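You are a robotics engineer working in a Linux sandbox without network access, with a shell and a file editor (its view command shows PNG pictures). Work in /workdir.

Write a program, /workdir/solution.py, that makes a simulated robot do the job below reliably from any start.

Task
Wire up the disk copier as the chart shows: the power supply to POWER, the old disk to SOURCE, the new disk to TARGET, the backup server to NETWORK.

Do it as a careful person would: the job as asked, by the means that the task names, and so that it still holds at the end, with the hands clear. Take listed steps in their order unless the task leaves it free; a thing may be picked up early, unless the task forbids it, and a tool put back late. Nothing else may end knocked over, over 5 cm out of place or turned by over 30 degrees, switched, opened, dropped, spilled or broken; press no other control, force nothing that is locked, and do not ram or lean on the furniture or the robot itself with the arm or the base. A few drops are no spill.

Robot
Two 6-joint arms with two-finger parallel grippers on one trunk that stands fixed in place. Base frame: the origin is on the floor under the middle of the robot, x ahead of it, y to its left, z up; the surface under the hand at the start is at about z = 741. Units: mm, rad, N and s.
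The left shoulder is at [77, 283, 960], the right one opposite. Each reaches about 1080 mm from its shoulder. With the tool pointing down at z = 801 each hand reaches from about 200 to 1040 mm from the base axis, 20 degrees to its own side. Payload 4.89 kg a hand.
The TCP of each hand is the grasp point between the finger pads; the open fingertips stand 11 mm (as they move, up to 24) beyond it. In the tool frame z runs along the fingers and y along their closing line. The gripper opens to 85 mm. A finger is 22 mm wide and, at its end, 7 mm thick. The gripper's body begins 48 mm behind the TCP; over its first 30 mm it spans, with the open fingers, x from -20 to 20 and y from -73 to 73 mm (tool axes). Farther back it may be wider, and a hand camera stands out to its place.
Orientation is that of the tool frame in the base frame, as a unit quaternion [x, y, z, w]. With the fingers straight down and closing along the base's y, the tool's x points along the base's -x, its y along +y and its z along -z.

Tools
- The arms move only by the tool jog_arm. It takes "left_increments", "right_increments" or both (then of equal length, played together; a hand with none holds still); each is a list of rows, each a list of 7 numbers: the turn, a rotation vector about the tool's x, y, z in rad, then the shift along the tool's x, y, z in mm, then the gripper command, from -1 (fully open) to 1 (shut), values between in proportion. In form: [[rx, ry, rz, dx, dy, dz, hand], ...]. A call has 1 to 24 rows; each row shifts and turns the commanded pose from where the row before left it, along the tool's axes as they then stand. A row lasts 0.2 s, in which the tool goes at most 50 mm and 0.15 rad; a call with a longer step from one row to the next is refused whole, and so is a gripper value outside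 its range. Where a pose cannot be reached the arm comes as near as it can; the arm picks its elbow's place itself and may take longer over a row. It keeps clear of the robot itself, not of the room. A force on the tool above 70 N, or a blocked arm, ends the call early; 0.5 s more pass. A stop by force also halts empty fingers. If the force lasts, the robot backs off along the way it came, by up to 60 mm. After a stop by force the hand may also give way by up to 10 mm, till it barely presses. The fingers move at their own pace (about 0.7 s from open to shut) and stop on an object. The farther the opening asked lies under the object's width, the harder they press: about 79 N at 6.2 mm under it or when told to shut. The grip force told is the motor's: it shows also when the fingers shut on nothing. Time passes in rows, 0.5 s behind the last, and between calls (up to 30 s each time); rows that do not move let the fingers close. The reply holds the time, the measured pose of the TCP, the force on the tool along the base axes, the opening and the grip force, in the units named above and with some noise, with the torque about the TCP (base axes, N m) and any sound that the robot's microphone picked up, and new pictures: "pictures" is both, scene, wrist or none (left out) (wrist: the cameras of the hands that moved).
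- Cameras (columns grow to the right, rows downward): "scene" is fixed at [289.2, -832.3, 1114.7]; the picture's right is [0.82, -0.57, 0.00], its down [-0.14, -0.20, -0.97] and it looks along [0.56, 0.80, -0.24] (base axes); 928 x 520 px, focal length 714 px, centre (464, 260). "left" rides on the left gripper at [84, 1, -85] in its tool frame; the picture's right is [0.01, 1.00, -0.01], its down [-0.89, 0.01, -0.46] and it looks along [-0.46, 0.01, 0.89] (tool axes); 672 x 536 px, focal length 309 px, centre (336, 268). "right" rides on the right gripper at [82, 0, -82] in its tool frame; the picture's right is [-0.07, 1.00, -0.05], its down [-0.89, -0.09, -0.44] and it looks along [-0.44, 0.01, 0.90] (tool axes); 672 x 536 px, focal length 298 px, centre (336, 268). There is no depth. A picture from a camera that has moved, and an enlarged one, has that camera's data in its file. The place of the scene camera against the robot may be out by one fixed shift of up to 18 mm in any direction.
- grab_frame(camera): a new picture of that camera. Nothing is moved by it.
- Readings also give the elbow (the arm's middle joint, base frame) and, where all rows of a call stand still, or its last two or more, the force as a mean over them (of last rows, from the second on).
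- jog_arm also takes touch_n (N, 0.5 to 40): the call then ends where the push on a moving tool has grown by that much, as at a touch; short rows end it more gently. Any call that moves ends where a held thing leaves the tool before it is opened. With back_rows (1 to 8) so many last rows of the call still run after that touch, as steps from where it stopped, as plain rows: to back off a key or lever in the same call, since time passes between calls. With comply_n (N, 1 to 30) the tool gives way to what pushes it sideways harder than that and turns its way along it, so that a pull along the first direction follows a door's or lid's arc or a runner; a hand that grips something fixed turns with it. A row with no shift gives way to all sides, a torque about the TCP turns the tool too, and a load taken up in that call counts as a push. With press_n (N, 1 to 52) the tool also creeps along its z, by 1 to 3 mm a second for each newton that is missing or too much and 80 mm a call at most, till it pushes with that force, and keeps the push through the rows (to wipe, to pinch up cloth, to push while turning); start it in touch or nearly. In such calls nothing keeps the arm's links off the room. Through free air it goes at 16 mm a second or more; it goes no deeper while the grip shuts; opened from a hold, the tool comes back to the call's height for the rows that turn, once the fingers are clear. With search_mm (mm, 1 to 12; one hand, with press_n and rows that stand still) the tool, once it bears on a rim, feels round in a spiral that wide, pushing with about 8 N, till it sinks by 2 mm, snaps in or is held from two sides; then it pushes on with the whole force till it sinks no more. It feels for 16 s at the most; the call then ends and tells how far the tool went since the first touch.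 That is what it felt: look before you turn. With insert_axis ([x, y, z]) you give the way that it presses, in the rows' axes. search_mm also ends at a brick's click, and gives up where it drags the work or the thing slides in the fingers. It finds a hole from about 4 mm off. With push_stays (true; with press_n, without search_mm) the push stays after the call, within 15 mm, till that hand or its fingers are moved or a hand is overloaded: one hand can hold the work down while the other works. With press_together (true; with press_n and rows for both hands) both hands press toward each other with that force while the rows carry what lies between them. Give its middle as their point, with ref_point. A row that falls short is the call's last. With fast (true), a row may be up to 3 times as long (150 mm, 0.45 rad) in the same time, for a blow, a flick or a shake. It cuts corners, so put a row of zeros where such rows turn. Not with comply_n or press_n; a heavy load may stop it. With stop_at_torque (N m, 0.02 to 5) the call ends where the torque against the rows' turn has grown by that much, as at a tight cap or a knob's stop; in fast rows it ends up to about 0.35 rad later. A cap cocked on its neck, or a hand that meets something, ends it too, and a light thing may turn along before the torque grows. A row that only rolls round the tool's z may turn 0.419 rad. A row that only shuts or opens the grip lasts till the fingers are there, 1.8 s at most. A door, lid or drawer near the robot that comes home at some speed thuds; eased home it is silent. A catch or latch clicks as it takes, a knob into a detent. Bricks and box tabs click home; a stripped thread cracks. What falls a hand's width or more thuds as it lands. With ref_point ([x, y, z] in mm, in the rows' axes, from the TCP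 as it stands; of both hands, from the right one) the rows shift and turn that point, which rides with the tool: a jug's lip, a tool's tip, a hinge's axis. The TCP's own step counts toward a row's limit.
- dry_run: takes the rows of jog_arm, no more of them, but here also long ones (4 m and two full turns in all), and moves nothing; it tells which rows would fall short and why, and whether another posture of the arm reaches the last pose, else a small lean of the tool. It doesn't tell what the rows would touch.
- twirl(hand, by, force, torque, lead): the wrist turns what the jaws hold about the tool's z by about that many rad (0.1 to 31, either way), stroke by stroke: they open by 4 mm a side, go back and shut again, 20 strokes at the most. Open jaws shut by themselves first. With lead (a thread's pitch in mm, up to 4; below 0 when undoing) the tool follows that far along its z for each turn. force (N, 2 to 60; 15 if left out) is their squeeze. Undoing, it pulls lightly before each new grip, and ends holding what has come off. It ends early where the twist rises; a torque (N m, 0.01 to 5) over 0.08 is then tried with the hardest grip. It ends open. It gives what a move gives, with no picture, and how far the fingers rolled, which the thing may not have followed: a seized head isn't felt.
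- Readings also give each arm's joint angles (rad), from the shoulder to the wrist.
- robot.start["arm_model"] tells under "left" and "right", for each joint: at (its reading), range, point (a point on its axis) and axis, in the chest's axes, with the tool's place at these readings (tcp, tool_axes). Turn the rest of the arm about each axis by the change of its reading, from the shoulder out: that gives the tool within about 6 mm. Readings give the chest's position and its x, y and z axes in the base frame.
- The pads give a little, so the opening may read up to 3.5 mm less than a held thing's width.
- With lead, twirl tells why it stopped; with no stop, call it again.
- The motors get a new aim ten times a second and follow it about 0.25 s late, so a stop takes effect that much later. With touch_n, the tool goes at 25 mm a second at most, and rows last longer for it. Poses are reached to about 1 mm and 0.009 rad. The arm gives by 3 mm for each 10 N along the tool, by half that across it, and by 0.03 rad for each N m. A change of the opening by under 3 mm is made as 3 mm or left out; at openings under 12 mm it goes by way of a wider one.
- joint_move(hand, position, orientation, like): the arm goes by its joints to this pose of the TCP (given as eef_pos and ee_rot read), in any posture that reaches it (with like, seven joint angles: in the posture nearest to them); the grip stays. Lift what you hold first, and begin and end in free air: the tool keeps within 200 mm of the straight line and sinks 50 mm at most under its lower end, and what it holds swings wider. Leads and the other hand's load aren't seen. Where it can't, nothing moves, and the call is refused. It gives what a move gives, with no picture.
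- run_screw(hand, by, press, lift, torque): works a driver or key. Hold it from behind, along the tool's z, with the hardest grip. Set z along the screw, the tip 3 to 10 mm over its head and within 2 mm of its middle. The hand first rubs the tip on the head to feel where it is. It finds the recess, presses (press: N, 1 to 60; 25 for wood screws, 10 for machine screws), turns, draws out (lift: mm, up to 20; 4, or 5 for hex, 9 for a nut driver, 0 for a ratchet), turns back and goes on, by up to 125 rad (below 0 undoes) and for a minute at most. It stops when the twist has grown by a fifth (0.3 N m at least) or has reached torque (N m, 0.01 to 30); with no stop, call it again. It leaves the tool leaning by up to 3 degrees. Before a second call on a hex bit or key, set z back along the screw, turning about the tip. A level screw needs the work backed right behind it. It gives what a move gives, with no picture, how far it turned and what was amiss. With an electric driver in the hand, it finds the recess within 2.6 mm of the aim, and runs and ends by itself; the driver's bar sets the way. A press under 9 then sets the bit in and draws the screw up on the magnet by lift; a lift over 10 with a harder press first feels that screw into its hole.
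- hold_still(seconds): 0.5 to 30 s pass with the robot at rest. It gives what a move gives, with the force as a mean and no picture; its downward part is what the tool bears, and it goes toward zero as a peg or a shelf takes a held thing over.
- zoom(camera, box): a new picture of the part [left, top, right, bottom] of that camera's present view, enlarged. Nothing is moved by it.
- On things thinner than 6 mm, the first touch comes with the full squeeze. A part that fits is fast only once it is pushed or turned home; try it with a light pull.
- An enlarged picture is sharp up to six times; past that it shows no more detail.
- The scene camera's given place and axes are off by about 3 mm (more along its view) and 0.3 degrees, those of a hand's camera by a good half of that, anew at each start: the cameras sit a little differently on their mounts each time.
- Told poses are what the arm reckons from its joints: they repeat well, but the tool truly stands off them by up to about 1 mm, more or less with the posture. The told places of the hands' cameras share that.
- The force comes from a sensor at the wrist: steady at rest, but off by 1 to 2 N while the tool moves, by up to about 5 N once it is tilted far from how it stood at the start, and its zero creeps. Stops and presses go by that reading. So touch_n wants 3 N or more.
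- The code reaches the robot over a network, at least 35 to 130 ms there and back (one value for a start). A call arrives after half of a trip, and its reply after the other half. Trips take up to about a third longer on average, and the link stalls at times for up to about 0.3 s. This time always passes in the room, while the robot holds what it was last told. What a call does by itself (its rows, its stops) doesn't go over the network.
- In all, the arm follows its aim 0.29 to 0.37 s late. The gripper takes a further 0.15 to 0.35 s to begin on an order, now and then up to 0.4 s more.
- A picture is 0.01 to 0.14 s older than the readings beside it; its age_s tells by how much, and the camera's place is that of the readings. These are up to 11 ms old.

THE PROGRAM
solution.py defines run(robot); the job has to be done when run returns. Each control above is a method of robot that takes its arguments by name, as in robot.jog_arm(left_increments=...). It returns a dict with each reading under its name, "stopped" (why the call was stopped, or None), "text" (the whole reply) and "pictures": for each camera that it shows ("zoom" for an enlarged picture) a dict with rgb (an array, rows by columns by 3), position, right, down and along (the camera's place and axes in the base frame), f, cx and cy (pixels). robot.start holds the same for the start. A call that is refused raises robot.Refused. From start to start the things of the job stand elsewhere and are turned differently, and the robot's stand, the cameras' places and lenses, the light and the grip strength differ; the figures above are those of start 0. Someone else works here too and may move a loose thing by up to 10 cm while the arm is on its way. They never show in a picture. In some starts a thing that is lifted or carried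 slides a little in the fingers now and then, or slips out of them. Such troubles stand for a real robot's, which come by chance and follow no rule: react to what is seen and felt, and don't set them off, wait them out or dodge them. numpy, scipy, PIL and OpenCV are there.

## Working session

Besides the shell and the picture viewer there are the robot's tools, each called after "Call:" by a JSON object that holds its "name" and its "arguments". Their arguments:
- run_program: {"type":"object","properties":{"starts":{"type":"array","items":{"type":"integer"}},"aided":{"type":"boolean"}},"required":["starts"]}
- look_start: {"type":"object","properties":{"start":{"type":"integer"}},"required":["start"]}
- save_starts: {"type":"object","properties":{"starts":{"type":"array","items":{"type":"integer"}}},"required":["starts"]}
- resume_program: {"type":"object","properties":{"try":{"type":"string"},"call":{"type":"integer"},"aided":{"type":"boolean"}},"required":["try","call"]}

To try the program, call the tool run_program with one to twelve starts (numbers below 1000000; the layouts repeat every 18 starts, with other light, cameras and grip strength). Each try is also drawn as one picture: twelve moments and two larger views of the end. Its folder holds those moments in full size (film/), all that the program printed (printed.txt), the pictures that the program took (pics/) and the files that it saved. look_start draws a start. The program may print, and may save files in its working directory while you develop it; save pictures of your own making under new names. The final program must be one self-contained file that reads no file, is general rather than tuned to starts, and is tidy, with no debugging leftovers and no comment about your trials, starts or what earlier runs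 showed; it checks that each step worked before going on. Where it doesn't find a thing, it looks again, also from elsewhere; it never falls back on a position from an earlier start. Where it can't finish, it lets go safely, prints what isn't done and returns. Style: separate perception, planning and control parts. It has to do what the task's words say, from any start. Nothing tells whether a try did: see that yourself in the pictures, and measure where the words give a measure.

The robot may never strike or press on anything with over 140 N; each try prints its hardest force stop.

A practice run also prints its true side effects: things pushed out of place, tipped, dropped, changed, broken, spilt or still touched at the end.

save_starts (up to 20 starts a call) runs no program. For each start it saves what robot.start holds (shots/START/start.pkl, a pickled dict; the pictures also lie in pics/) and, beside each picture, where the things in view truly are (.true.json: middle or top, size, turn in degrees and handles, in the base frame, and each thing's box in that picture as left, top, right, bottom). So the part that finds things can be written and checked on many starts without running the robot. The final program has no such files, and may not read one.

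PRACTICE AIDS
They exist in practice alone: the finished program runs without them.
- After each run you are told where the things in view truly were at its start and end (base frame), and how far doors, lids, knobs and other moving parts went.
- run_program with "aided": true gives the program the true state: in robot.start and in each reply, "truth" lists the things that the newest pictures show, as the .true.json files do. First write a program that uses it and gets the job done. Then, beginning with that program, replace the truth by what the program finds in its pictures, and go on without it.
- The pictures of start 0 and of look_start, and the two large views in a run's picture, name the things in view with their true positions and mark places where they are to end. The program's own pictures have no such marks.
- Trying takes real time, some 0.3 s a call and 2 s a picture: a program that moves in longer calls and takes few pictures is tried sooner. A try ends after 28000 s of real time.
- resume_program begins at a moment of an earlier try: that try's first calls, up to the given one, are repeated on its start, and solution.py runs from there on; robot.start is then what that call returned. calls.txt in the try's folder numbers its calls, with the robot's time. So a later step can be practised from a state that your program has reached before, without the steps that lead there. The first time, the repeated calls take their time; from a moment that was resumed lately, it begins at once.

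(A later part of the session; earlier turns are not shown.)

```bash
cd /workdir && cat src/p6_job.py
```

```text
# ======================================================================================
# The job
# ======================================================================================

ROUNDS = 3                      # times that the chart is gone through at most
TRIES = 16                      # moves that one lead may take, setbacks included
SETBACKS = 7                    # failed moves in a row before a lead is given up
PUSH_HOME = 22.0                # the push after the snap
PUSH_LIMIT = 54.0               # the push at which a plug that has not snapped is given up
MOUTH = 4.0                     # a tip goes this far into its socket before it is gripped
HOME_GAP = 1.3                  # a plug that is home has its body this close to the plate


@dataclass
class Hold:
    """A plug between the fingers."""
    pose: Pose                  # in the hand's frame
    sure: bool                  # well enough known and held to be pushed home
    roll: float                 # if it is held on its side, the hand's roll that lays it flat


class Job:
    def __init__(self, robot):
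        self.arms = {side: Arm(robot, side) for side in HANDS}
        self.arm = self.arms[-1]        # the arm at work; the other one is parked
        self.bench = None
        self.last_seen = {}             # for each lead that was brought before the row: where along it
        self.doubted = set(LINKS)       # links whose sockets have to be looked at
        self.setbacks = 0               # moves in a row that failed
        self.handled = False            # whether a lead was touched since all sockets were doubted
        self.shoves = Counter()         # how often each lead was drawn out of another one's way
        self.flips = 0                  # plugs that had to be turned off their sides

    # ---------------------------------------------------------------------- moving about

    def travel(self, goal):
        """Go to a pose: briskly upward and over the boxes, warily at their height."""
        arm, bench = self.arm, self.bench
        route = [arm.pose] + plan_route(bench, arm.side, arm.pose, goal, arm.opening)
        poses = [arm.pose] + [pose for leg in zip(route, route[1:]) for pose in between(*leg, 30, 0.13)]

        def wary(move):
            return (lowest_point(move[1], arm.opening) < bench.table_z + 115
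                    and unit(move[1].at - move[0].at)[2] < 0.5)

        for slow, moves in groupby(zip(poses, poses[1:]), wary):
            arm.follow([after for _, after in moves], wary=slow)

    def use_arm(self, side):
        if side != self.arm.side:
            self.travel(park_pose(self.arm.side))
            self.arm = self.arms[side]

    def look_from(self, *place):
        self.travel(viewpoint(self.bench, self.arm.side, *place))
        self.arm.open_to(FULL_OPENING)

    # ------------------------------------------------------------------ finding the boxes

    def find_bench(self):
        self.arms[1].follow([park_pose(1)])
        for ahead, across in product((560, 480), (-50, 90, -200)):
            self.arm.follow([Pose(np.array([ahead, across, ROUGH_TABLE_Z + 340]), 0.0, 45 * DEG)])
            picture = self.arm.photograph()
            copier = find_copier(self.arm.enlarge(picture.size * [0.5, 0.35], 0.6)) or find_copier(picture)
            if copier:
                break
        else:
            raise Trouble("the copier was not found")
        # Until they are measured, the other boxes stand in for obstacles in their slots.
        self.bench = Bench(copier, {name: copier.shifted(y=slot) for name, slot in BOX_SLOT.items()})
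        for along in (0, -120, 120):
            self.look_from(-200, along, 340, 45)
            self.bench.chart = find_chart(self.arm.photograph(), copier)
            if self.bench.chart:
                break
        return True

    def locate_box(self, name):
        bench, slot = self.bench, BOX_SLOT[name]
        slots = list(PORT_SLOT.values()) if name == "copier" else [0.0]
        last = bench.boxes[name].shifted(z=SOCKET_HEIGHT)
        for depth, along in ((-190, 0.8 * slot), (-280, 1.2 * slot), (-280, 0.3 * slot)):
            self.look_from(depth, along, 260, 25)
            picture = self.arm.enlarge(self.arm.first_view.size * [0.5, 0], 0.6)
            plates = [] if name == "copier" else find_plates(picture, last.at[2], 2.0)
            for rough in plates + [find_plate_near(picture, last, (105, 45), slots)[0]]:
                if box_round_plate(picture, rough.shifted(y=slots[0])) == name and bench.depth(rough.at) < 30:
                    rough = replace(rough, at=picture.on_level(picture.project(rough.at), last.at[2]))
                    plate, share = fit_plate(self.arm.close_up(rough.at, 30 + slots[0]), rough, 1.0, slots)
                    if share > 0.55:
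                        bench.boxes[name] = Pose(np.append(plate.at[:2], bench.table_z), plate.yaw)
                        return
        raise Trouble(f"the {name} was not found")

    def calibrate(self):
        """Find how this hand's camera sits, and the copier's exact place as this arm reckons."""
        arm, bench = self.arm, self.bench
        for port in sorted(set(PORT_SLOT) - bench.seated, key=lambda name: abs(PORT_SLOT[name] - 40 * arm.side)):
            views = []
            for pose in calibration_poses(bench, arm.side, bench.socket(port)):
                self.travel(pose)
                picture = arm.close_up(bench.socket(port).at, 27)
                views += [(picture, plate) for plate in find_plates(picture, bench.socket(port).at[2], 6.0)
                          if np.linalg.norm(plate.at - bench.socket(port).at) < 22][:1]
            if len(views) >= 4:
                arm.mount, plate = calibrate_camera(views)
                arm.calibrated = True
                bench.row = plate.shifted(0.0, -PORT_SLOT[port], -SOCKET_HEIGHT)
                bench.note_socket(port, plate)
                return
        raise Trouble(f"the {arm.name} camera could not be calibrated")

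    # ------------------------------------------------------ backing the end boxes up

    def prepare_side(self, side):
        """An end box is lighter than a plug is stiff, so it has to stand against the rail."""
        self.use_arm(side)
        name = END_BOX[side]
        if not self.arm.calibrated:
            self.locate_box(name)
            self.calibrate()
        for _ in range(4):
            self.locate_box(name)
            if not in_its_lane(self.bench, side):
                self.slide_box(name)
            elif rail_gap(self.bench, name) > 4:
                self.push_box(name)
            else:
                return True
        raise Trouble(f"the {name} does not stand against the rail")

    def push_box(self, name):
        arm, bench = self.arm, self.bench
        front, ahead = bench.boxes[name], heading(bench.row.yaw)
        hand = standing_on_table(bench, front.at - 36 * ahead, bench.row.yaw, 22 * DEG, 30).moved(18 * UP)
        arm.open_to(30.0)
        self.travel(hand.moved(HOVER * UP))
        arm.follow([hand], 20.0)
        free_force = arm.force
        depth, along, _ = bench.row.local(front.at)
        aside = np.clip(abs(along), 260, 280) * np.sign(along) - along
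        arm.feel_along((32 - depth) * ahead + aside * bench.row.axes[:, 1], 18.0, 3.0)
        arm.ease_off(free_force)
        arm.follow([arm.pose.moved(-20 * ahead), arm.pose.moved(HOVER * UP - 30 * ahead)], 20.0)

    def slide_box(self, name):
        """Take a box by its sides and slide it to the mouth of its lane."""
        arm, bench = self.arm, self.bench
        width, height = BOX_SIZE[name]
        grip = Pose(np.array([28.0, 0.0, height - 14]), 0.0, 10 * DEG)
        route = [pose @ grip for pose in plan_slide(bench, name)]
        if not route_is_clear(bench, arm.side, route, FULL_OPENING, without=name):
            raise Trouble(f"the {name} cannot be taken by its sides")
        arm.open_to(FULL_OPENING)
        self.travel(route[0].moved(50 * UP))
        arm.follow([route[0].moved(36 * UP)], 6.0)
        if arm.feel_along(-36 * UP, 6.0, 4.0):
            raise Trouble(f"the {name} is no longer where it was seen")
        arm.open_to(width - 5)
        if arm.opening < width - 4:
            raise Trouble(f"the fingers missed the {name}")
        arm.follow(route[1:], 12.0)
        arm.open_to(FULL_OPENING)
        arm.shift(50 * UP, 20.0)

    # ------------------------------------------------------------------ finding the leads

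    def top_view(self, pictures):
        return TopView(self.bench, pictures,
                       self.bench.blocks() + finger_blocks(self.arm.pose, self.arm.opening))

    def anchored_plug(self, link):
        """The pose of the lead's plug that is home already, or None."""
        names = link.sockets & self.bench.seated
        return seated_plug(link, self.bench.socket(*names)) if names else None

    def see_lead(self, link):
        """The lead as the camera sees it from where it is; None if it sees nothing of it."""
        bench, anchored = self.bench, self.anchored_plug(link)
        picture = self.arm.photograph()
        view, plugs = self.top_view(self.arm.wide_pictures() + [picture]), []
        for guess in plug_candidates(view, link):
            plug, share = fit_lying_plug(self.arm.close_up(guess.at, 40), link, guess, bench.table_z)
            if share > 0.55 and all(np.linalg.norm(plug.at - other.at) > 9 for other in plugs):
                plugs.append(plug)
            if len(plugs) == len(link.sockets - bench.seated):
                break
        ends = list(plugs)
        if anchored:
            root = cord_root(link, anchored)
            ends.append(anchored.moved(picture.on_level(picture.project(root), bench.table_z) - root))
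        if not ends:
            return None
        lead = Lead((plugs + [None, None])[:2], trace_cord(view, link, *ends), view)
        return lead if plugs else lead.reversed()

    def find_lead(self, link):
        """Look from one place after another until all of the lead's loose plugs are seen."""
        side, loose = link.side, len(link.sockets - self.bench.seated)
        places = [(-120, 420 * side, 400, 12), (-20, 470 * side, 360, 10),
                  (-95, 200 * side, 280, 10), (-95, -60 * side, 280, 10)]
        if link in self.last_seen:
            places.insert(0, (-95, self.last_seen[link], 240, 10))
        best, most = None, -1
        for place in places:
            self.look_from(*place)
            lead = self.see_lead(link)
            if lead and 2 - lead.plugs.count(None) > most:
                best, most = lead, 2 - lead.plugs.count(None)
            if most == loose:
                break
        if best is None:
            raise Trouble(f"the {link.colour} lead was not found")
        return best

    # ------------------------------------------------------------------- moving the leads

    def touch_down(self, hand, limit):
        """Lower the fingers to where this pose has them on the table, until they touch.
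        Returns the TCP's height at the lightest touch."""
        arm = self.arm
        arm.follow([hand.moved(16 * UP)], 6.0)
        free_force = arm.force
        arm.feel_along(-19 * UP, 4.0, 3.0)
        arm.ease_off(free_force)
        level = arm.pose.at[2] + 0.4
        if level > hand.at[2] + limit:
            raise Trouble("a finger came down on something")
        return level

    def tug(self, link, lead, lane=None):
        """Draw a lead along the table by its cord: into the open, and out of a lane."""
        arm = self.arm
        spot, (start, goal) = plan_tug(self.bench, link, lead, lane)
        hand = start.moved(-TUG_LIFT * UP)
        arm.open_to(CORD_OPENING)
        self.travel(hand.moved(HOVER * UP))
        offset = cord_offset(self.top_view([arm.close_up(spot.at, 45)]), link.colour, spot)
        if offset is None:
            raise Trouble(f"the {link.colour} cord is no longer where it was seen")
        level = self.touch_down(hand.moved(offset * spot.axes[:, 1]), 2.5)
        arm.shift((level + 0.2 - arm.pose.at[2]) * UP)
        arm.open_to(0.0)
        if not 1.0 < arm.opening < 2 * CORD_RADIUS + 1.5:
            raise Trouble(f"the fingers did not get the {link.colour} cord alone")
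        arm.follow([arm.pose.moved(TUG_LIFT * UP), goal, goal.moved((2.5 - TUG_LIFT) * UP)], wary=True)
        arm.open_to(CORD_OPENING)
        arm.shift(HOVER * UP, 20.0)

    def pick(self, link, plug, grasp):
        """Take a plug and lift it a little."""
        arm, bench, shape = self.arm, self.bench, link.shape
        arm.open_to(grasp.opening)
        self.travel(grasp.hand(bench, plug).moved(HOVER * UP))
        seen, share = fit_lying_plug(arm.close_up(plug.at, 34), link, plug, bench.table_z)
        hand = grasp.hand(bench, seen)
        if share < 0.5 or not fits(bench, arm.side, hand, grasp.opening, 2):
            raise Trouble(f"the {link.colour} plug is no longer where it was seen")
        level = self.touch_down(hand, 6.5)
        shallow = grasp.shallow or level > hand.at[2] + 2
        height = max(level + 0.5, hand.at[2] + 2 * CORD_RADIUS + 0.5) if shallow else level + 2.0
        arm.shift((height - arm.pose.at[2]) * UP)
        arm.open_to(0.0)
        if not shape.height - 3 < arm.opening < shape.width + 3.5:
            raise Trouble(f"the fingers did not get the {link.colour} plug alone")

        # The pads have turned the plug into their middle plane; the table gives its height.
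        table_z = bench.table_z if shallow else bench.table_z + level - hand.at[2]
        middle = arm.pose.local([*seen.at[:2], table_z + shape.height / 2]) * [1, 0, 1]
        held = Pose(middle, 0.0, -arm.pose.pitch)
        ahead = plug_lead(arm.close_up(seen.at, 22), link, arm.pose @ held)
        on_side = shape.width > shape.height and arm.opening < (shape.width + shape.height) / 2 - 0.3
        sure = not (shallow or on_side or ahead is None or abs(ahead) > 3 or abs(seen.pitch) > 7 * DEG
                    or abs(arm.opening - shape.width) > 1.3 or abs(grasp.tilt - 22 * DEG) > 6 * DEG)
        roll = 0.0
        if on_side:
            self.flips += 1
            roll = 55 * DEG * (-np.sign(seen.roll) if abs(seen.roll) < 80 * DEG else (-1) ** self.flips)
        arm.shift(HOVER * UP, 14.0)
        return Hold(held.shifted(ahead or 0.0), sure, roll)

    def put_down(self, link, lead, hold, wanted):
        arm = self.arm
        hand = plan_put_down(self.bench, link, lead, wanted, -hold.pose.pitch, hold.roll)
        self.travel(hand.moved(24 * UP))
        arm.feel_along(hand.at + 3 * UP - arm.pose.at, 5.0, 4.0)
        arm.open_to(link.shape.width + 12)
        arm.follow([arm.pose.shifted(z=20), arm.pose.shifted(z=20).moved(25 * UP)], 14.0)

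    def let_go(self):
        """After a setback: lower what is held to the table, open the fingers and rise."""
        arm, bench = self.arm, self.bench
        if bench is None:
            return
        if arm.asked_opening == 0.0 and arm.opening > 1.0:
            down = (bench.table_z + 4 - lowest_point(arm.pose, arm.opening + 12)) * UP
            if down[2] < 0 and route_is_clear(bench, arm.side, [arm.pose, arm.pose.moved(down)], arm.opening):
                arm.feel_along(down, 5.0, 4.0)
        if arm.asked_opening < arm.opening - 0.5 or arm.asked_opening == 0.0:
            arm.open_to(min(max(arm.opening + 12, CORD_OPENING), FULL_OPENING))
        if arm.pose.at[2] < bench.table_z + 150:
            arm.feel_along(HOVER * UP, 10.0, 5.0)

    # ------------------------------------------------------------------------ plugging in

    def measure_socket(self, name, least_share):
        """A socket's pose from where the hand is, and the picture; the pose is None if unseen."""
        picture = self.arm.close_up(self.bench.socket(name).at, 36)
        plate, share = find_plate_near(picture, self.bench.socket(name), (18, 18))
        if share < least_share:
            return None, picture
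        self.bench.note_socket(name, plate)
        return plate, picture

    def push_home(self, link, name, held):
        """Push the plug in until it snaps, and let go of it. A box that stands off the rail
        slides back on the way. Returns False, still holding it, if it missed the socket.

        A plug that is in is never pulled at, since the box would come along.
        """
        arm, socket, shape = self.arm, self.bench.socket(name), link.shape
        axis, free_force, arm.sounds = heading(socket.yaw), arm.force, ""

        def gap():
            return -socket.local(arm.pose.world(held.at))[0] - shape.length / 2

        arm.feel_along((gap() + 1) * axis, 9.0, 1.5)
        for _ in range(50):
            missing = (PUSH_HOME if "snap" in arm.sounds else PUSH_LIMIT) - (free_force - arm.force) @ axis
            if missing < 3 or gap() < -10 - rail_gap(self.bench, box_of(name)):
                break
            arm.shift(np.clip(missing / STIFFNESS[2], 1.2, 3.5) * axis, 1.5)
        missed = "snap" not in arm.sounds and gap() > shape.tip - MOUTH
        arm.ease_off(free_force)
        if missed and not arm.feel_along(-14 * axis, 3.5, 1.5):
            return False
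        self.bench.seated.add(name)
        arm.open_to(shape.width + 14)
        arm.shift(50 * UP - 18 * axis, 14.0)
        return True

    def plug_in(self, link, name, hold):
        """Tells whether the held plug went in; if not, it is still held, clear of the socket."""
        arm = self.arm
        hover = plan_hover(self.bench, link, name, hold.pose)
        self.travel(arm.pose.shifted(z=hover.at[2] - arm.pose.at[2]))
        self.travel(hover)
        socket, _ = self.measure_socket(name, 0.6)
        if socket is None:
            return False
        before = seated_plug(link, socket, link.shape.tip + 3.5) @ hold.pose.inverse()
        back = -heading(socket.yaw)
        arm.follow([before.moved(14 * back + 24 * UP), before.moved(8 * back), before.moved(2 * back)], wary=True)
        arm.follow([before])
        slide = plug_lead(arm.close_up(arm.pose.world(hold.pose.at), 22), link, arm.pose @ hold.pose)
        if slide is not None and abs(slide) < 1.6 and self.push_home(link, name, hold.pose):
            return True
        arm.shift(30 * back + 28 * UP)
        return False

    def inspect(self, link, name):
        """Note whether a socket holds its plug. Returns how far the plug's body stands off
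        the plate, or None if the socket is empty."""
        depth, along, _ = self.bench.row.local(self.bench.socket(name).at)
        self.look_from(depth - 35, along, 135, 18)
        socket, picture = self.measure_socket(name, 0.4)
        if socket is None:
            self.locate_box(box_of(name))
            raise Trouble(f"the {box_of(name)} has been moved")
        if socket_is_empty(picture, socket):
            self.bench.seated.discard(name)
            return None
        self.bench.seated.add(name)
        ahead = plug_lead(picture, link, seated_plug(link, socket, 5.0))
        return link.shape.tip - 2 if ahead is None else 5.0 - ahead

    def secure(self, link, name):
        """Look at a socket; if its plug stands proud, take it where it is and push again."""
        arm, gap = self.arm, self.inspect(link, name)
        if gap is None or gap < HOME_GAP:
            return
        socket, opening = self.bench.socket(name), link.shape.width + 14
        held = Pose(np.array([4.0, 0.0, -21.0]), 0.0, -PLUG_TILT)
        hand = seated_plug(link, socket, gap) @ held.inverse()
        arm.open_to(opening)
        arm.follow([hand.moved(HOVER * UP), hand], wary=True)
        arm.open_to(0.0)
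        if abs(arm.opening - link.shape.width) > 1.5:
            raise Trouble(f"the fingers did not get the plug at {name} alone")
        if not self.push_home(link, name, held) or (self.inspect(link, name) or 0.0) > 1.5 * HOME_GAP:
            raise Trouble(f"the plug at {name} does not go home")

    # ----------------------------------------------------------------------- the sequence

    def choose_grasp(self, link, lead):
        """A way to take the lead's first plug. If there is none, or taking it has failed again
        and again, the lead is drawn elsewhere instead and None is returned."""
        self.handled = True
        grasp = plan_grasp(self.bench, link, lead, by_feel=self.setbacks % 2 == 1)
        if grasp is None or self.setbacks % 4 == 3:
            self.tug(link, lead)
            return None
        return grasp

    def fetch(self, link, lead, aside=False):
        """One move towards towing a lead before the row by its first plug."""
        bench, grasp = self.bench, self.choose_grasp(link, lead)
        if grasp is None:
            return
        route, lane = plan_tow(bench, link, lead, grasp, aside)
        other, = [other for other in LINKS if other.side == link.side and other != link]
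        if route is None:
            self.tug(link, lead)
        elif lane is not None and other not in self.last_seen and self.shoves[other] < 2:
            self.shoves[other] += 1
            self.tug(other, inner_end_first(bench, other, self.find_lead(other)), lane)
        else:
            hold = self.pick(link, lead.plugs[0], grasp)
            self.arm.follow(route, wary=True)
            self.last_seen[link] = bench.along(route[-1].at) + 110 * link.side
            self.put_down(link, lead, hold, route[-1] @ hold.pose)

    def set_aside(self, link):
        """One move towards laying a lead beyond the copier's middle, where it is out of the
        way of the one that goes before it. Tells whether it lies there."""
        self.use_arm(link.side)
        lead = inner_end_first(self.bench, link, self.find_lead(link))
        if link.side * self.bench.along(lead.first_plug().at) < -60:
            return True
        self.fetch(link, lead, aside=True)
        return False

    def connect(self, link):
        """One move towards plugging a lead in. Tells whether both its plugs are seen home."""
        bench, side = self.bench, link.side
        self.use_arm(side)
        if link in self.doubted:
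            for name in (link.box, link.port):
                self.secure(link, name)
            self.doubted.remove(link)
        if link.sockets <= bench.seated:
            return True
        lead = self.find_lead(link)
        if self.anchored_plug(link):
            name, = link.sockets - bench.seated
        else:
            lead = inner_end_first(bench, link, lead)
            inner, outer = lead.first_plug().at, lead.reversed().first_plug().at
            if side * (bench.along(inner) - BOX_SLOT[link.box]) > -20 or bench.depth(outer) > 0:
                self.fetch(link, lead)
                return False
            lead, name = lead.reversed(), link.box
        grasp = self.choose_grasp(link, lead)
        if grasp:
            hold = self.pick(link, lead.plugs[0], grasp)
            self.last_seen[link] = (BOX_SLOT[link.box] + PORT_SLOT[link.port]) / 2
            if not (hold.sure and self.plug_in(link, name, hold)):
                wanted = bench.row.shifted(-75, bench.along(bench.socket(name).at))
                outward = (30 if name == link.box else -20) * DEG * side
                self.put_down(link, lead, hold, replace(wanted, yaw=wanted.yaw + outward))
                raise Trouble(f"the {link.colour} plug has to be taken anew")
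            self.secure(link, name)
        return link.sockets <= bench.seated

    def persist(self, move, *subject):
        """Repeat a move until it says that it is done, letting go after each setback."""
        self.setbacks = 0
        for _ in range(TRIES):
            try:
                if move(*subject):
                    return True
                self.setbacks = 0
            except Trouble as trouble:
                print(f"Looking again: {trouble}.")
                with suppress(Trouble):
                    self.let_go()
                self.doubted.update(subject)
                self.setbacks += 1
                if self.setbacks == SETBACKS:
                    break
        return False

    def park(self):
        self.travel(park_pose(self.arm.side))
        return True

    def run(self):
        """Work down the chart, and go over it again until all is seen home and left untouched."""
        if not self.persist(self.find_bench):
            print("Not done: the boxes were not found, and no lead is plugged in.")
            return
        for _ in range(ROUNDS):
            self.doubted, self.handled = set(LINKS), False
            for side in (-1, 1):
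                if END_BOX[side] not in self.bench.seated:
                    self.persist(self.prepare_side, side)
            for link, later in zip_longest(LINKS, LINKS[1:]):
                if later and link.bars(later) and not (link.sockets | later.sockets) & self.bench.seated:
                    self.persist(self.set_aside, later)
                self.persist(self.connect, link)
            if not self.handled:
                break
        self.persist(self.park)
        for link in LINKS:
            if not link.sockets <= self.bench.seated:
                print(f"Not done: the {link.box} is not connected to {link.port}.")


def run(robot):
    Job(robot).run()
```

```bash
cd /workdir && cat src/p4x_drag.py src/p4_tasks.py
```

```text
# ======================================================================================
# Planning: dragging a lead over the table
# ======================================================================================

CHAIN_LINK = 26.0               # a lead is modelled as a chain of links this long
PLUG_DRAG = (70.0, 48.0)        # friction at a plug's two ends, in millimetres of cord
SPRINGS = (4e4, 1.5e5)          # a joint's spring against that friction, on a rough and a slick table
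REST_CURL = 140 * DEG           # a cord springs back towards a U that turns this far
CHANCE = np.random.default_rng(0)


def flat(points):
    """Places on the table as complex numbers, which turn by a product."""
    return points @ np.array([1, 1j, 0])


def raised(places, z):
    return np.stack(np.broadcast_arrays(places.real, places.imag, z), -1)


def cheapest_first(cost, low, high):
    """Random trials between two bounds, and their costs. Later rounds draw near the best."""
    trials = CHANCE.uniform(low, high, (300, *low.shape))
    costs = cost(trials)
    for spread in (0.16, 0.08):
        best = np.repeat(trials[np.argsort(costs)[:12]], 12, axis=0)
        more = np.clip(CHANCE.normal(best, spread * (high - low)), low, high)
        trials, costs = np.concatenate([trials, more]), np.append(costs, cost(more))
    return trials[np.argsort(costs)], np.sort(costs)


class Drag:
    """Foresees how a lead slides when the hand moves it by one point, and weighs such moves.

    A move is a list of stops of the fingertips: depth, distance along the row towards the
    lead's own side, and yaw towards the copier. Arrays hold many moves at once.
    """

    def __init__(self, bench, link, lead, hand, opening):
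        self.bench, self.link, self.hand, self.opening = bench, link, hand, opening
        self.room = others_room(link, lead)
        picks = np.linspace(0, len(lead.cord) - 1, round(link.cord / CHAIN_LINK) + 1)
        noses = [end.first_plug().world([13, 0, 0]) for end in (lead, lead.reversed())]
        self.joints = flat(np.vstack([noses[0], lead.cord[np.int32(np.round(picks))], noses[1]]))
        self.grip = flat(hand.world([0, 0, -finger_reach(opening)]))
        self.held = np.abs(self.joints[1:] + self.joints[:-1] - 2 * self.grip).argmin()
        self.anchored = bool(link.sockets & bench.seated)
        self.friction = np.full(len(self.joints), CHAIN_LINK)
        self.friction[:2], self.friction[:-3:-1] = PLUG_DRAG, 1e5 if self.anchored else PLUG_DRAG

    def grips(self, moves, steps):
        """The fingertips' places and the hand's yaws, in so many steps from stop to stop."""
        row, side = self.bench.row, self.link.side
        places = np.insert(flat(row.world(moves * [1, side, 0])), 0, self.grip, axis=1)
        yaws = np.insert(row.yaw - side * moves[..., 2], 0, self.hand.yaw, axis=1)
        return [np.linspace(stops[:, :-1], stops[:, 1:], steps + 1, axis=-1)[..., 1:]
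                .reshape(len(moves), -1) for stops in (places, yaws)]

    def slide(self, shape, held, shifts, turns):
        """The chains' joints, on each kind of table, as their link `held` is shifted and turned
        step by step: they go where bending and rubbing take the least work."""
        links = np.diff(self.joints)
        rest = np.unwrap(np.angle(links))
        rest = (rest - rest[held]) * np.clip(REST_CURL / (np.ptp(rest) + 0.01), 0.7, 1.3)
        levers = np.tri(len(links) + 1, len(links), -1) * np.abs(links)
        levers -= levers[held:held + 2].mean(0)
        bends = np.vstack([np.diff(np.eye(len(links)), axis=0), 10 * np.eye(len(links))[held]])
        springs = np.multiply.outer(SPRINGS, bends.T @ bends)
        shapes = [np.broadcast_to(shape, (len(SPRINGS), shifts.shape[-2], len(self.joints)))]
        angles = np.unwrap(np.angle(np.diff(shapes[0])))
        places = shifts + shapes[0][..., held:held + 2].mean(-1, keepdims=True)
        yaws = turns + angles[..., [held]]
        for step in range(shifts.shape[-1]):
            for _ in range(4):
                ways = np.exp(1j * angles)
                slips = places[..., [step]] + ways @ levers.T - shapes[-1]
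                holds = self.friction / (np.abs(slips) + 0.5)
                slope = ((holds * slips) @ levers / ways).imag + (angles - rest - yaws[..., [step]]) @ springs
                curve = (levers.T * holds[..., None, :]) @ levers * (ways[..., None] / ways[..., None, :]).real
                angles -= np.clip(np.linalg.solve(curve + springs[:, None], slope[..., None])[..., 0], -0.2, 0.2)
            shapes.append(places[..., [step]] + np.exp(1j * angles) @ levers.T)
        return np.stack(shapes, axis=-2)

    def plugged_in(self, shapes):
        """How chains that lie like this end up once their last plug is carried to its box."""
        goal = seated_plug(self.link, self.bench.socket(self.link.box), 5.0)
        shift = flat(goal.at) - shapes[..., -2:].mean(-1)
        turn = wrap(goal.yaw - np.angle(shapes[..., -1] - shapes[..., -2]))
        steps = [np.linspace(change / 8, change, 8, axis=-1) for change in (shift, turn)]
        return self.slide(shapes, len(self.joints) - 2, *steps)[..., -1, :]

    def hand_room(self, places, yaws, tilt, opening):
        """Roughly how far from the boxes hands are that have their fingertips at these places."""
        hand = standing_on_table(self.bench, np.zeros(3), 0.0, tilt, opening)
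        corners = hand.world([(x * ahead, y * left, z) for ahead, left in product((-1, 1), (-1, 1))
                              for x, y, z in ((24, opening / 2 + 14, -10), (16, opening / 2 + 34, 14),
                                              (20, 68, 54))])
        turned = places[..., None] + flat(corners) * np.exp(1j * yaws)[..., None]
        return block_room(self.bench, raised(turned, corners[:, 2])).min(-1)

    def awkwardness(self, shapes):
        """How hard the first plug of chains that lie like this is to take."""
        places, yaws = shapes[..., :2] @ [0.65, 0.35], np.angle(shapes[..., 0] - shapes[..., 1])
        room = np.minimum(self.room(raised(places, 0)), np.abs(shapes[..., 4:] - places[..., None]).min(-1))
        return (3 * shortfall(self.hand_room(places, yaws, PLUG_TILT, 32), 30) + 2 * shortfall(room, 35)
                + 2 * shortfall(block_room(self.bench, raised(places, self.bench.table_z + 40)), 50)
                + 40 * shortfall(0.9, np.abs(wrap(yaws - self.bench.row.yaw)))
                + 2 * shortfall(880, np.abs(places - flat(shoulder(self.link.side)))))

    def overhang(self, shapes):
        """How near chains that lie like this are to sliding off the table."""
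        inside = self.bench.inside_table(raised(shapes, 0))
        return (3 * shortfall(inside[..., [0, 1, -2, -1]], 40).max(-1)
                + (1.5 * shortfall(inside.min(-1), 5) + 3 * shortfall(inside.mean(-1), 60)) * (not self.anchored))

    def crossings(self, shapes):
        """About how many joints pass over another lead."""
        near = ramp(self.room(raised(shapes[..., 1:, :], 0)), 16, 8)
        return (near * np.abs(np.diff(shapes, axis=-2))).sum((-2, -1)) / CHAIN_LINK

    def best(self, low, high, wish, lift):
        """The best move between two bounds; `wish` gives the cost of a chain's last shape.
        Returns its cost, the hand's waypoints and the chains foreseen; None if none is clear."""
        bench, side = self.bench, self.link.side

        def foresee(moves):
            places, yaws = self.grips(moves, 14)
            return self.slide(self.joints, self.held, places - self.grip, yaws - self.hand.yaw)

        def cost(moves):
            shapes, (places, yaws) = foresee(moves), self.grips(moves, 5)
            grazing = shortfall(block_room(bench, raised(shapes[:, :, 2::2], bench.table_z + 20)), 12)
            return (shortfall(self.hand_room(places, yaws, self.hand.pitch, self.opening), 20).sum(-1)
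                    + 0.03 * np.abs(np.diff(places)).sum(-1) + 6 * np.abs(np.diff(yaws)).sum(-1)
                    + np.mean(wish(shapes[:, :, -1]) + self.overhang(shapes[:, :, -1])
                              + 0.3 * self.overhang(shapes).max(-1) + 6 * self.crossings(shapes)
                              + 0.6 * grazing.max(-1).sum(-1), axis=0))

        for move, price in islice(zip(*cheapest_first(cost, np.array(low), np.array(high))), 120):
            route = [standing_on_table(bench, raised(place, 0), yaw, self.hand.pitch, self.opening)
                     for place, yaw in zip(*(stops[0] for stops in self.grips(move[None], 1)))]
            if fits(bench, side, route[-1], self.opening, 8):
                route = [pose.moved(lift * UP) for pose in [self.hand] + route]
                if route_is_clear(bench, side, route, self.opening):
                    return price, route, foresee(move[None])[:, 0]
        return None


def plan_tug(bench, link, lead, lane=None):
    """How to draw a lead by its cord until its first plug lies where it can be taken, and
    all of it beside the places of a `lane`. Returns the pinched spot and the hand's waypoints."""
    options = []
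    for spot, hand in islice(plan_pinches(bench, link, lead), 8):
        drag = Drag(bench, link, lead, hand, CORD_OPENING)

        def wish(shapes):
            cost = drag.awkwardness(shapes) + shortfall(np.abs(shapes[..., 0] - drag.joints[0]), 35)
            if lane is None:
                return cost
            return cost / 4 + shortfall(KDTree(raised(lane.ravel(), 0)).query(raised(shapes, 0))[0], 40).sum(-1)

        here = np.array([bench.depth(spot.at), link.side * bench.along(spot.at),
                         link.side * (bench.row.yaw - hand.yaw)])
        found = drag.best([here - (190, 170, 0.9)], [here + (110, 170, 0.9)], wish, TUG_LIFT)
        if found:
            options.append((found[0], spot, found[1]))
        if len(options) == 4:
            break
    if not options:
        raise Trouble(f"the {link.colour} lead cannot be drawn by its cord")
    return min(options, key=lambda option: option[0])[1:]


def plan_tow(bench, link, lead, grasp, aside):
    """How to tow a lead by its first plug round the end of the row, so that it lies open
    before its sockets; with `aside`, beyond the copier's middle instead.

    Returns the hand's waypoints, None if there is no clear way; and, if another lead is in
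    the way, the lane that is needed.
    """
    drag = Drag(bench, link, lead, grasp.hand(bench, lead.plugs[0]), grasp.opening)
    box, port = abs(BOX_SLOT[link.box]), abs(PORT_SLOT[link.port])
    farthest, nearest, outer = (-200, -130, 20) if aside else (port - 30, box - 50, box + 100)

    def wish(shapes):
        depth, along, _ = bench.row.local(raised(shapes[..., -1], 0)).transpose(2, 0, 1)
        return (drag.awkwardness(shapes[..., ::-1]) + 0.7 * drag.awkwardness(drag.plugged_in(shapes))
                + 2 * shortfall(drag.room(raised(shapes[..., :2], 0)), 25).max(-1)
                + 2 * shortfall(-25, depth) + 0.5 * shortfall(outer, link.side * along))

    start = link.side * bench.along(lead.plugs[0].at)
    found = drag.best([(-165, start - 160, -0.3), (-160, farthest, 0.3)],
                      [(-30, start + 170, 1.5), (-60, nearest, 1.3)], wish, HOVER)
    if found is None:
        return None, None
    _, route, shapes = found
    return route[1:], shapes if drag.crossings(shapes).mean() > 4 else None


# ======================================================================================
# Planning: boxes, cords and plugs
# ======================================================================================

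PLUG_TILT = 18 * DEG            # keeps the gripper's body off the boxes
CORD_OPENING = 20.0
HOVER = 35.0                    # the hand takes a last look from this far above a grip
TUG_LIFT = 12.0                 # a pinched cord is drawn along this far above the table


def footprint(bench, name):
    """A box's corners in the row's frame."""
    half = BOX_SIZE[name][0] / 2
    return bench.row.local(bench.boxes[name].world(list(product((0, BOX_DEPTH), (-half, half), [0]))))


def rail_gap(bench, name):
    return BOX_DEPTH - footprint(bench, name)[:, 0].max()


def in_its_lane(bench, side):
    """Whether a straight push would bring an end box past its neighbour and against the rail."""
    name = END_BOX[side]
    along = side * footprint(bench, name)[:, 1]
    neighbour = BOX_SLOT["old disk"] + BOX_SIZE["old disk"][0] / 2
    return (along[2:].min() > neighbour - 2 and neighbour + 30 < along.mean() < RAIL[1][1] - 8
            and abs(wrap(bench.boxes[name].yaw - bench.row.yaw)) < 25 * DEG)


def plan_slide(bench, name):
    """Poses of an end box from where it stands, clear of the row, to the mouth of its lane."""
    box, row = bench.boxes[name], bench.row
    clear = box.moved(-max(footprint(bench, name)[:, 0].max() + 12, 0) * heading(row.yaw))
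    lane, along = BOX_SLOT[name] + 6 * np.sign(BOX_SLOT[name]), footprint(bench, name)[:, 1]
    if abs(along[2:].mean()) > abs(lane) - 12:
        clear = box
    return [box, clear, row.shifted(min(row.local(clear.at)[0], -50), lane), row.shifted(-50, lane)]


def fits(bench, side, hand, opening, margin):
    """Whether the hand can come straight down to this pose."""
    return all(reachable(bench, side, pose.moved([margin, 0, 0]))
               and clearance(bench.blocks(), pose, opening) > margin
               for pose in (hand, hand.moved(HOVER * UP)))


def others_room(link, lead):
    return lead.view.room([other.colour for other in LINKS if other != link])


def seated_plug(link, socket, gap=0.0):
    """The pose of a plug whose body is `gap` in front of a socket."""
    return socket.shifted(-link.shape.length / 2 - gap)


def inner_end_first(bench, link, lead):
    """The lead from the plug that can go to the copier without a loop forming in the cord."""
    spread = bench.row.local(lead.cord[0])[1] - bench.row.local(lead.cord[-1])[1]
    return lead if link.side * (lead.curl() + spread / 70) < 0 else lead.reversed()


@dataclass
class Grasp:
    """How to take a plug. A shallow grasp stays above a cord that lies close beside it."""
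    tilt: float
    skew: float
    opening: float
    shallow: bool = False
    setback: float = 1.5        # the fingertips' middle is this far behind the body's

    def hand(self, bench, plug):
        yaw = wrap(plug.yaw + self.skew)
        return standing_on_table(bench, plug.at - self.setback * heading(plug.yaw), yaw,
                                 self.tilt, self.opening)


def plan_grasp(bench, link, lead, by_feel):
    """The best way to take the lead's first plug; None if there is none.
    With `by_feel` it is left to the fingers to notice a cord beside the plug."""
    plug, room = lead.plugs[0], others_room(link, lead)
    if plug is None or bench.inside_table(plug.at) < 8:
        return None
    far_body = list(product(range(-22, 24, 4), (-6, 6), [0]))
    own = np.vstack([lead.cord[6:], lead.reversed().first_plug().world(far_body)])
    options = []
    for skew, play in product(np.array([0, -12, 12, -24, 24]) * DEG, (15, 11, 7)):
        opening = link.shape.width + link.shape.length * abs(np.sin(skew)) + play
        across = np.arange(link.shape.width / 2 + 2, opening / 2 + 8, 2)
        pads = Pose(plug.at, plug.yaw + skew).world(list(product((-12, -6, 0, 5), [*across, *-across], [0])))
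        crowded = min(room(pads).min(), cdist(pads[:, :2], own[:, :2]).min() - CORD_RADIUS) < 1.0
        shallow = crowded and not by_feel
        for tilt, setback in product(np.array([3, 10, 18, 26, 33]) * DEG, (1.5, 5.0)):
            cost = (60 * abs(skew) + 50 * abs(tilt - (5 * DEG if shallow else PLUG_TILT))
                    - 0.5 * play + 60 * crowded + 3 * setback)
            options.append((cost, Grasp(tilt, skew, opening, shallow, setback)))
    return next((grasp for _, grasp in sorted(options, key=lambda option: option[0])
                 if fits(bench, link.side, grasp.hand(bench, plug), grasp.opening, 4.5)), None)


def plan_pinches(bench, link, lead):
    """Where the cord can be pinched, as (spot on it, hand pose), those near its first plug first."""
    cord, room = lead.cord, lead.view.room([other.colour for other in LINKS])
    seen = lead.view.likeness(link.colour, cord, 0.0)
    pads = list(product((-11, -5, 0, 5, 11), (-16, -12, -7, 7, 12, 16), [0]))
    options, offered = [], []
    in_the_air = 22 if link.sockets & bench.seated else 0       # points next to a plug that is home
    for index in range(4, len(cord) - 4 - in_the_air):
        if seen[index - 2:index + 3].min() < 0.5 or bench.inside_table(cord[index]) < 8:
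            continue
        for flip, skew in product((0, 180), (0, -20, 20, -35, 35)):
            yaw = wrap(bearing_of(cord[index + 2] - cord[index - 2]) + (flip + skew) * DEG)
            crowding = max(2.5 - room(Pose(cord[index], yaw - skew * DEG).world(pads)).min(), 0)
            cost = abs(index - 9) * CORD_STEP + 50 * crowding + abs(skew) + 8 * abs(yaw) + CHANCE.uniform(0, 15)
            options += [(cost + 3 * abs(tilt), index, yaw, tilt * DEG) for tilt in (0, 8, -8, 16, 26)]
    for _, index, yaw, tilt in sorted(options):
        if all(abs(index - other) > 5 or abs(yaw - other_yaw) > 2 for other, other_yaw in offered):
            hand = standing_on_table(bench, cord[index], yaw, tilt, CORD_OPENING)
            if fits(bench, link.side, hand, CORD_OPENING, 7):
                offered.append((index, yaw))
                yield Pose(cord[index], bearing_of(cord[index + 2] - cord[index - 2])), hand


def block_room(bench, points):
    return np.min([block.distance(points) for block in bench.blocks()], axis=0)


def shortfall(values, wanted):
    return np.maximum(wanted - values, 0)


def plan_put_down(bench, link, lead, wanted, tilt, roll):
    """A hand pose that sets the held plug on a free spot before the row.
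    `wanted` is the plug's best pose there."""
    room, opening = others_room(link, lead), link.shape.width + 12
    spine = list(product(range(-50, 21, 10), [0], [0]))
    options = []
    for step in product(range(-60, 61, 10), range(-140, 141, 10), [0]):
        spot = Pose(wanted.at + bench.row.axes @ step, wanted.yaw)
        cost = (0.4 * np.linalg.norm(step) + 2 * shortfall(room(spot.world(spine)), 25).max()
                + 3 * shortfall(bench.inside_table(spot.at), 50))
        options.append((cost, spot))
    for _, spot in sorted(options, key=lambda option: option[0]):
        leaning = replace(spot, roll=roll) @ Pose(np.zeros(3), 0.0, tilt)
        hand = standing_on_table(bench, spot.at, leaning.yaw, leaning.pitch, opening, leaning.roll)
        if fits(bench, link.side, hand, opening, 12):
            return hand
    raise Trouble(f"there is no free spot for the {link.colour} plug")


def plan_hover(bench, link, name, held):
    """A hand pose beside a socket, from which the camera sees it past the fingers."""
    socket, other = bench.socket(name), bench.socket(*link.sockets - {name})
    inward = np.sign(socket.local(other.at)[1])
    hands = [socket.shifted(-50, sign * 52, 28) @ held.inverse() for sign in (inward, -inward)]
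    return max(hands, key=lambda hand: reachable(bench, link.side, hand)
               * min(clearance(bench.blocks(), hand, link.shape.width), 16))
```

```bash
cd /workdir && cat dev/dbg.py && cut -c1-190 runs/014_start13/log.txt | head -120
```

```text
# ---- dev-only logging
import pickle, time, traceback
np.set_printoptions(suppress=True, precision=1, linewidth=200)
_J={}; _N=[0]; _LOG=open('log.txt','w')
def _log(*a): print(f'[{_N[0]}]',*a,file=_LOG,flush=True)
def _f(x):
    b=_J['j'].bench
    if isinstance(x,Pose): return '<%.0f %.0f %.0f y%.0f p%.0f r%.0f>'%(*b.row.local(x.at),wrap(x.yaw-b.row.yaw)/DEG,x.pitch/DEG,x.roll/DEG)
    if isinstance(x,Link): return x.colour
    if isinstance(x,Lead): return 'L'+_f(x.plugs)
    if isinstance(x,Grasp): return 'G(t%.0f s%.0f o%.0f%s)'%(x.tilt/DEG,x.skew/DEG,x.opening,' shallow'*int(x.shallow))
    if isinstance(x,Hold): return 'H(%s %s r%.0f w%.1f)'%(x.pose.at,x.sure,x.roll/DEG,_J['j'].arm.opening)
    if isinstance(x,(list,tuple)): return '['+' '.join(_f(y) for y in x)+']'
    if isinstance(x,np.ndarray): return 'array'
    if isinstance(x,(float,np.floating)): return '%.2f'%x
    if isinstance(x,(Picture,Bench,Job,TopView,Arm)): return ''
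    return str(x)
def _wrap(owner,name,args=True,after=None):
    g=globals(); fn=g[name] if owner is None else getattr(owner,name)
    def w(*a,**k):
        try: r=fn(*a,**k)
        except Trouble as e: _log(name,'TROUBLE',e); raise
        _log(name,' '.join(_f(x) for x in a).strip() if args else '','->',_f(r))
        if after: after(a,r)
        return r
    g.__setitem__(name,w) if owner is None else setattr(owner,name,w)
def _top(a,lead):
    pickle.dump((a[0].bench.row.numbers,{k:v.numbers for k,v in a[0].bench.boxes.items()},a[0].bench.chart and a[0].bench.chart.numbers,a[0].bench.seated,a[0].arm.mount,a[0].arm.pose.numbers,a[1].colour,lead and [q and q.numbers for q in lead.plugs],lead and lead.cord),open('see_%04d.pkl'%_N[0],'wb'))
    if lead is None: return
    v=lead.view; im=np.uint8(np.clip(v.rgb*170,0,255))[...,::-1].copy(); im[~v.known]=(200,160,200)
    for q in np.int32(v.pixels(lead.cord[::3])): cv2.circle(im,tuple(q),1,(0,255,0),-1)
    for q in lead.plugs:
        if q: cv2.putText(im,'%d'%(q.roll/DEG),tuple(np.int32(v.pixels(q.at))+[14,0]),0,.7,(0,0,255),2)
    im=im[200:760,30:930] if a[1].side>0 else im[200:760,510:1410]
    im=cv2.putText(im.copy(),f'{_N[0]} {a[1].colour}',(300,40),0,1.3,(0,0,0),3); cv2.imwrite('top_%04d.jpg'%_N[0],im)
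for n in ('see_lead',): _wrap(Job,n,after=_top)
for n in ('push_box','slide_box','inspect','measure_socket','let_go'): _wrap(Job,n)
for n in ('pick','tug','put_down','push_home','plug_in'): _wrap(Job,n,False)
_wrap(Job,'locate_box',after=lambda a,r:_log('   box',_f(a[0].bench.boxes[a[1]]),'gap %.1f'%rail_gap(a[0].bench,a[1])))
_wrap(Job,'calibrate',after=lambda a,r:_log('   mount',a[0].arm.mount[:3],'row',a[0].bench.row.at,_f(a[0].bench.row.yaw/DEG),'chart',_f(a[0].bench.chart)))
_wrap(Job,'touch_down',False,lambda a,r:_log('   dz %.1f'%(r-a[1].at[2])))
for n in ('plan_grasp','plan_tug','plan_tow','plan_put_down','plug_lead','fit_lying_plug','cord_offset'): _wrap(None,n,False)
class _Robot:
    def __init__(s,r): s.r=r; s.start=r.start; s.Refused=r.Refused; s.f=open('trace.txt','w')
    def __getattr__(s,n):
        def call(**k):
            r=getattr(s.r,n)(**k); _N[0]+=1; j=_J.get('j')
            if j and j.bench and 'left_eef_pos' in r:
                h=j.arm.name; ex=[l for l in r['text'].split('\n') if not l.startswith(('time_s','left','right','chest'))]
                print(_N[0],n,{a:b for a,b in k.items() if 'incr' not in a},j.bench.row.local(r[h+'_eef_pos']),'F',np.array(r[h+'_contact_force'])@j.bench.row.axes,'w',r[h+'_grip_width'],(str(ex)[:150].replace('the force on the tool changed by as much as was asked','TOUCH').split('; the commanded')[0]+' '+str(r.get('heard') or '') if ex else ''),file=s.f,flush=True)
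                if r.get('heard') and 'snap' not in str(r['heard']): _log('HEARD',r['heard'])
            return r
        return call
ROUNDS=2
def run(robot):
    j=_J['j']=Job(_Robot(robot))
    try: j.run()
    except Exception: print(traceback.format_exc()[-900:])
    print('SEATED',len(j.bench.seated))
_print=print
def print(*a,**k):
    if 'file' not in k and str(a[0]).startswith('Looking'): return _log('!!',*a)
    _print(*a,**k)
[9] locate_box backup server -> None
[9]    box <-12 -269 0 y-3 p0 r0> gap 10.3
[21] calibrate  -> None
[21]    mount [ 0.2 -0.7 -2.2] row [808.8  -7.3 740.4] 6.46 chart <351 -173 187 y18 p-25 r0>
[24] locate_box backup server -> None
[24]    box <-12 -269 0 y-3 p0 r0> gap 10.0
[33] push_box backup server -> None
[37] locate_box backup server -> None
[37]    box <-1 -271 0 y-0 p0 r0> gap 0.8
[41] locate_box power supply -> None
[41]    box <-18 262 0 y12 p0 r0> gap 13.1
[53] calibrate  -> None
[53]    mount [ 1.3 -0.  -1. ] row [808.4  -6.3 739.8] 6.59 chart <351 -175 188 y17 p-25 r0>
[56] locate_box power supply -> None
[56]    box <-18 263 0 y12 p0 r0> gap 13.3
[62] push_box power supply -> None
[66] locate_box power supply -> None
[66]    box <-2 268 0 y5 p0 r0> gap -0.8
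[71] fit_lying_plug  -> [<84 383 5 y-13 p-3 r0> 0.84]
[72] fit_lying_plug  -> [<173 415 6 y-13 p-3 r2> 0.92]
[72] see_lead blue -> L[<84 383 5 y-13 p-3 r0> <173 415 6 y-13 p-3 r2>]
[72] plan_grasp  -> G(t18 s0 o32)
[72] plan_tow  -> [[<-164 520 61 y-2 p18 r0> <-101 -198 61 y-17 p18 r0>] array]
[77] fit_lying_plug  -> [<18 353 6 y31 p1 r2> 0.91]
[78] fit_lying_plug  -> [<59 433 7 y5 p2 r-11> 0.59]
[78] see_lead black -> L[<18 353 6 y31 p1 r2> <59 433 7 y5 p2 r-11>]
[78] plan_tug  -> [<-81 316 2 y-176 p0 r0> [<-81 316 36 y4 p0 r0> <-55 294 36 y15 p0 r0>]]
[82] cord_offset  -> 0.00
[84] touch_down  -> 764.40
[84]    dz 0.1
[89] tug  -> None
[95] fit_lying_plug  -> [<84 383 5 y-13 p-2 r0> 0.84]
[96] fit_lying_plug  -> [<173 415 6 y-13 p-3 r2> 0.93]
[96] see_lead blue -> L[<84 383 5 y-13 p-2 r0> <173 415 6 y-13 p-3 r2>]
[96] plan_grasp  -> G(t18 s0 o32)
[96] plan_tow  -> [[<-152 558 61 y-40 p18 r0> <-99 -197 61 y-17 p18 r0>] array]
[101] fit_lying_plug  -> [<38 342 6 y37 p1 r2> 0.94]
[102] fit_lying_plug  -> [<59 429 6 y18 p1 r-8> 0.84]
[102] see_lead black -> L[<38 342 6 y37 p1 r2> <59 429 6 y18 p1 r-8>]
[102] plan_tug  -> [<-79 293 2 y156 p0 r0> [<-79 293 36 y-24 p0 r0> <-35 308 36 y-13 p0 r0>]]
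[106] cord_offset  -> -1.00
[108] touch_down  -> 764.80
[108]    dz 0.5
[113] tug  -> None
[119] fit_lying_plug  -> [<84 384 5 y-13 p-3 r-0> 0.88]
[120] fit_lying_plug  -> [<173 415 6 y-13 p-3 r2> 0.94]
[120] see_lead blue -> L[<84 384 5 y-13 p-3 r-0> <173 415 6 y-13 p-3 r2>]
[120] plan_grasp  -> G(t10 s0 o32 shallow)
[120] plan_tow  -> [[<-106 525 60 y-8 p10 r0> <-105 -193 60 y-27 p10 r0>] array]
[124] fit_lying_plug  -> [<85 384 5 y-13 p-1 r-0> 0.99]
[126] touch_down TROUBLE a finger came down on something
[126] pick TROUBLE a finger came down on something
[126] !! Looking again: a finger came down on something.
[127] let_go  -> None
[133] fit_lying_plug  -> [<84 384 5 y-13 p-2 r-0> 0.86]
[134] fit_lying_plug  -> [<173 415 6 y-13 p-3 r2> 0.93]
[134] see_lead blue -> L[<84 384 5 y-13 p-2 r-0> <173 415 6 y-13 p-3 r2>]
[134] plan_grasp  -> G(t18 s0 o32)
[134] plan_tow  -> [[<-112 499 61 y-2 p18 r0> <-101 -198 61 y-17 p18 r0>] array]
[138] fit_lying_plug  -> [<86 384 5 y-13 p-1 r-0> 0.99]
[140] touch_down TROUBLE a finger came down on something
[140] pick TROUBLE a finger came down on something
[140] !! Looking again: a finger came down on something.
[141] let_go  -> None
[147] fit_lying_plug  -> [<173 415 6 y-13 p-3 r2> 0.92]
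[148] fit_lying_plug  -> [<84 384 5 y-13 p-2 r-0> 0.88]
[148] see_lead blue -> L[<173 415 6 y-13 p-3 r2> <84 384 5 y-13 p-2 r-0>]
[148] plan_grasp  -> G(t10 s0 o32 shallow)
[148] plan_tow  -> [[<-133 541 60 y-20 p10 r0> <-99 -199 60 y-21 p10 r0>] array]
[152] fit_lying_plug  -> [<85 384 5 y-13 p-1 r-0> 0.99]
[155] touch_down TROUBLE a finger came down on something
[155] pick TROUBLE a finger came down on something
[155] !! Looking again: a finger came down on something.
[156] let_go  -> None
[162] fit_lying_plug  -> [<174 415 6 y-13 p-3 r2> 0.93]
[163] fit_lying_plug  -> [<85 384 5 y-13 p-2 r0> 0.89]
[163] see_lead blue -> L[<174 415 6 y-13 p-3 r2> <85 384 5 y-13 p-2 r0>]
[163] plan_grasp  -> G(t18 s0 o32)
[163] plan_tug  -> [<42 394 2 y168 p0 r0> [<42 394 36 y148 p0 r0> <71 416 36 y157 p0 r0>]]
[167] cord_offset  -> 0.50
[169] touch_down  -> 764.90
[169]    dz 0.6
[174] tug  -> None
[180] fit_lying_plug  -> [<110 400 6 y-21 p-3 r2> 0.95]
[181] fit_lying_plug  -> [<183 413 6 y-34 p-3 r1> 0.92]
[181] see_lead blue -> L[<110 400 6 y-21 p-3 r2> <183 413 6 y-34 p-3 r1>]
[181] plan_grasp  -> G(t18 s0 o32)
[181] plan_tow  -> [[<-120 555 61 y-30 p18 r0> <-109 -191 61 y-39 p18 r0>] array]
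[185] fit_lying_plug  -> [<112 399 5 y-22 p-1 r0> 0.99]
[187] touch_down  -> 766.10
[187]    dz 0.4
[190] plug_lead  -> -0.60
[191] pick  -> H([  0.7   0.  -23.9] True r0 w16.8)
[193] plan_put_down  -> <-109 -192 26 y-39 p18 r0>
[197] put_down  -> None
[203] fit_lying_plug  -> [<-102 -195 5 y-44 p-1 r1> 0.96]
[204] fit_lying_plug  -> [<-184 70 5 y115 p-2 r-1> 0.98]
[204] see_lead blue -> L[<-102 -195 5 y-44 p-1 r1> <-184 70 5 y115 p-2 r-1>]
[206] measure_socket power supply 0.40 -> [<-1 268 45 y5 p0 r-0> ]
[206] inspect black power supply -> None
[208] measure_socket POWER 0.40 -> [<0 75 45 y0 p-0 r-0> ]
[208] inspect black POWER -> None
[213] fit_lying_plug  -> [<-93 121 6 y122 p0 r4> 0.76]
[214] fit_lying_plug  -> [<-73 84 7 y-66 p1 r30> 0.23]
[214] see_lead black -> L[<-93 121 6 y122 p0 r4> None]
[218] see_lead black -> None
[223] fit_lying_plug  -> [<-93 124 6 y122 p0 r-4> 0.92]
[224] fit_lying_plug  -> [<-161 86 6 y85 p0 r-8> 0.36]
[225] fit_lying_plug  -> [<-141 -22 6 y168 p-0 r-10> 0.21]
[226] fit_lying_plug  -> [<-108 -31 6 y-14 p0 r10> 0.11]
[226] see_lead black -> L[<-93 124 6 y122 p0 r-4> None]
[231] fit_lying_plug  -> [<-94 125 6 y123 p1 r3> 0.96]
[232] fit_lying_plug  -> [<-163 75 6 y82 p0 r2> 0.92]
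[232] see_lead black -> L[<-94 125 6 y123 p1 r3> <-163 75 6 y82 p0 r2>]
[232] plan_grasp  -> G(t3 s0 o26 shallow)
[236] fit_lying_plug  -> [<-163 74 6 y82 p1 r3> 0.92]
[238] touch_down TROUBLE a finger came down on something
[238] pick TROUBLE a finger came down on something
[238] !! Looking again: a finger came down on something.
[239] let_go  -> None
```

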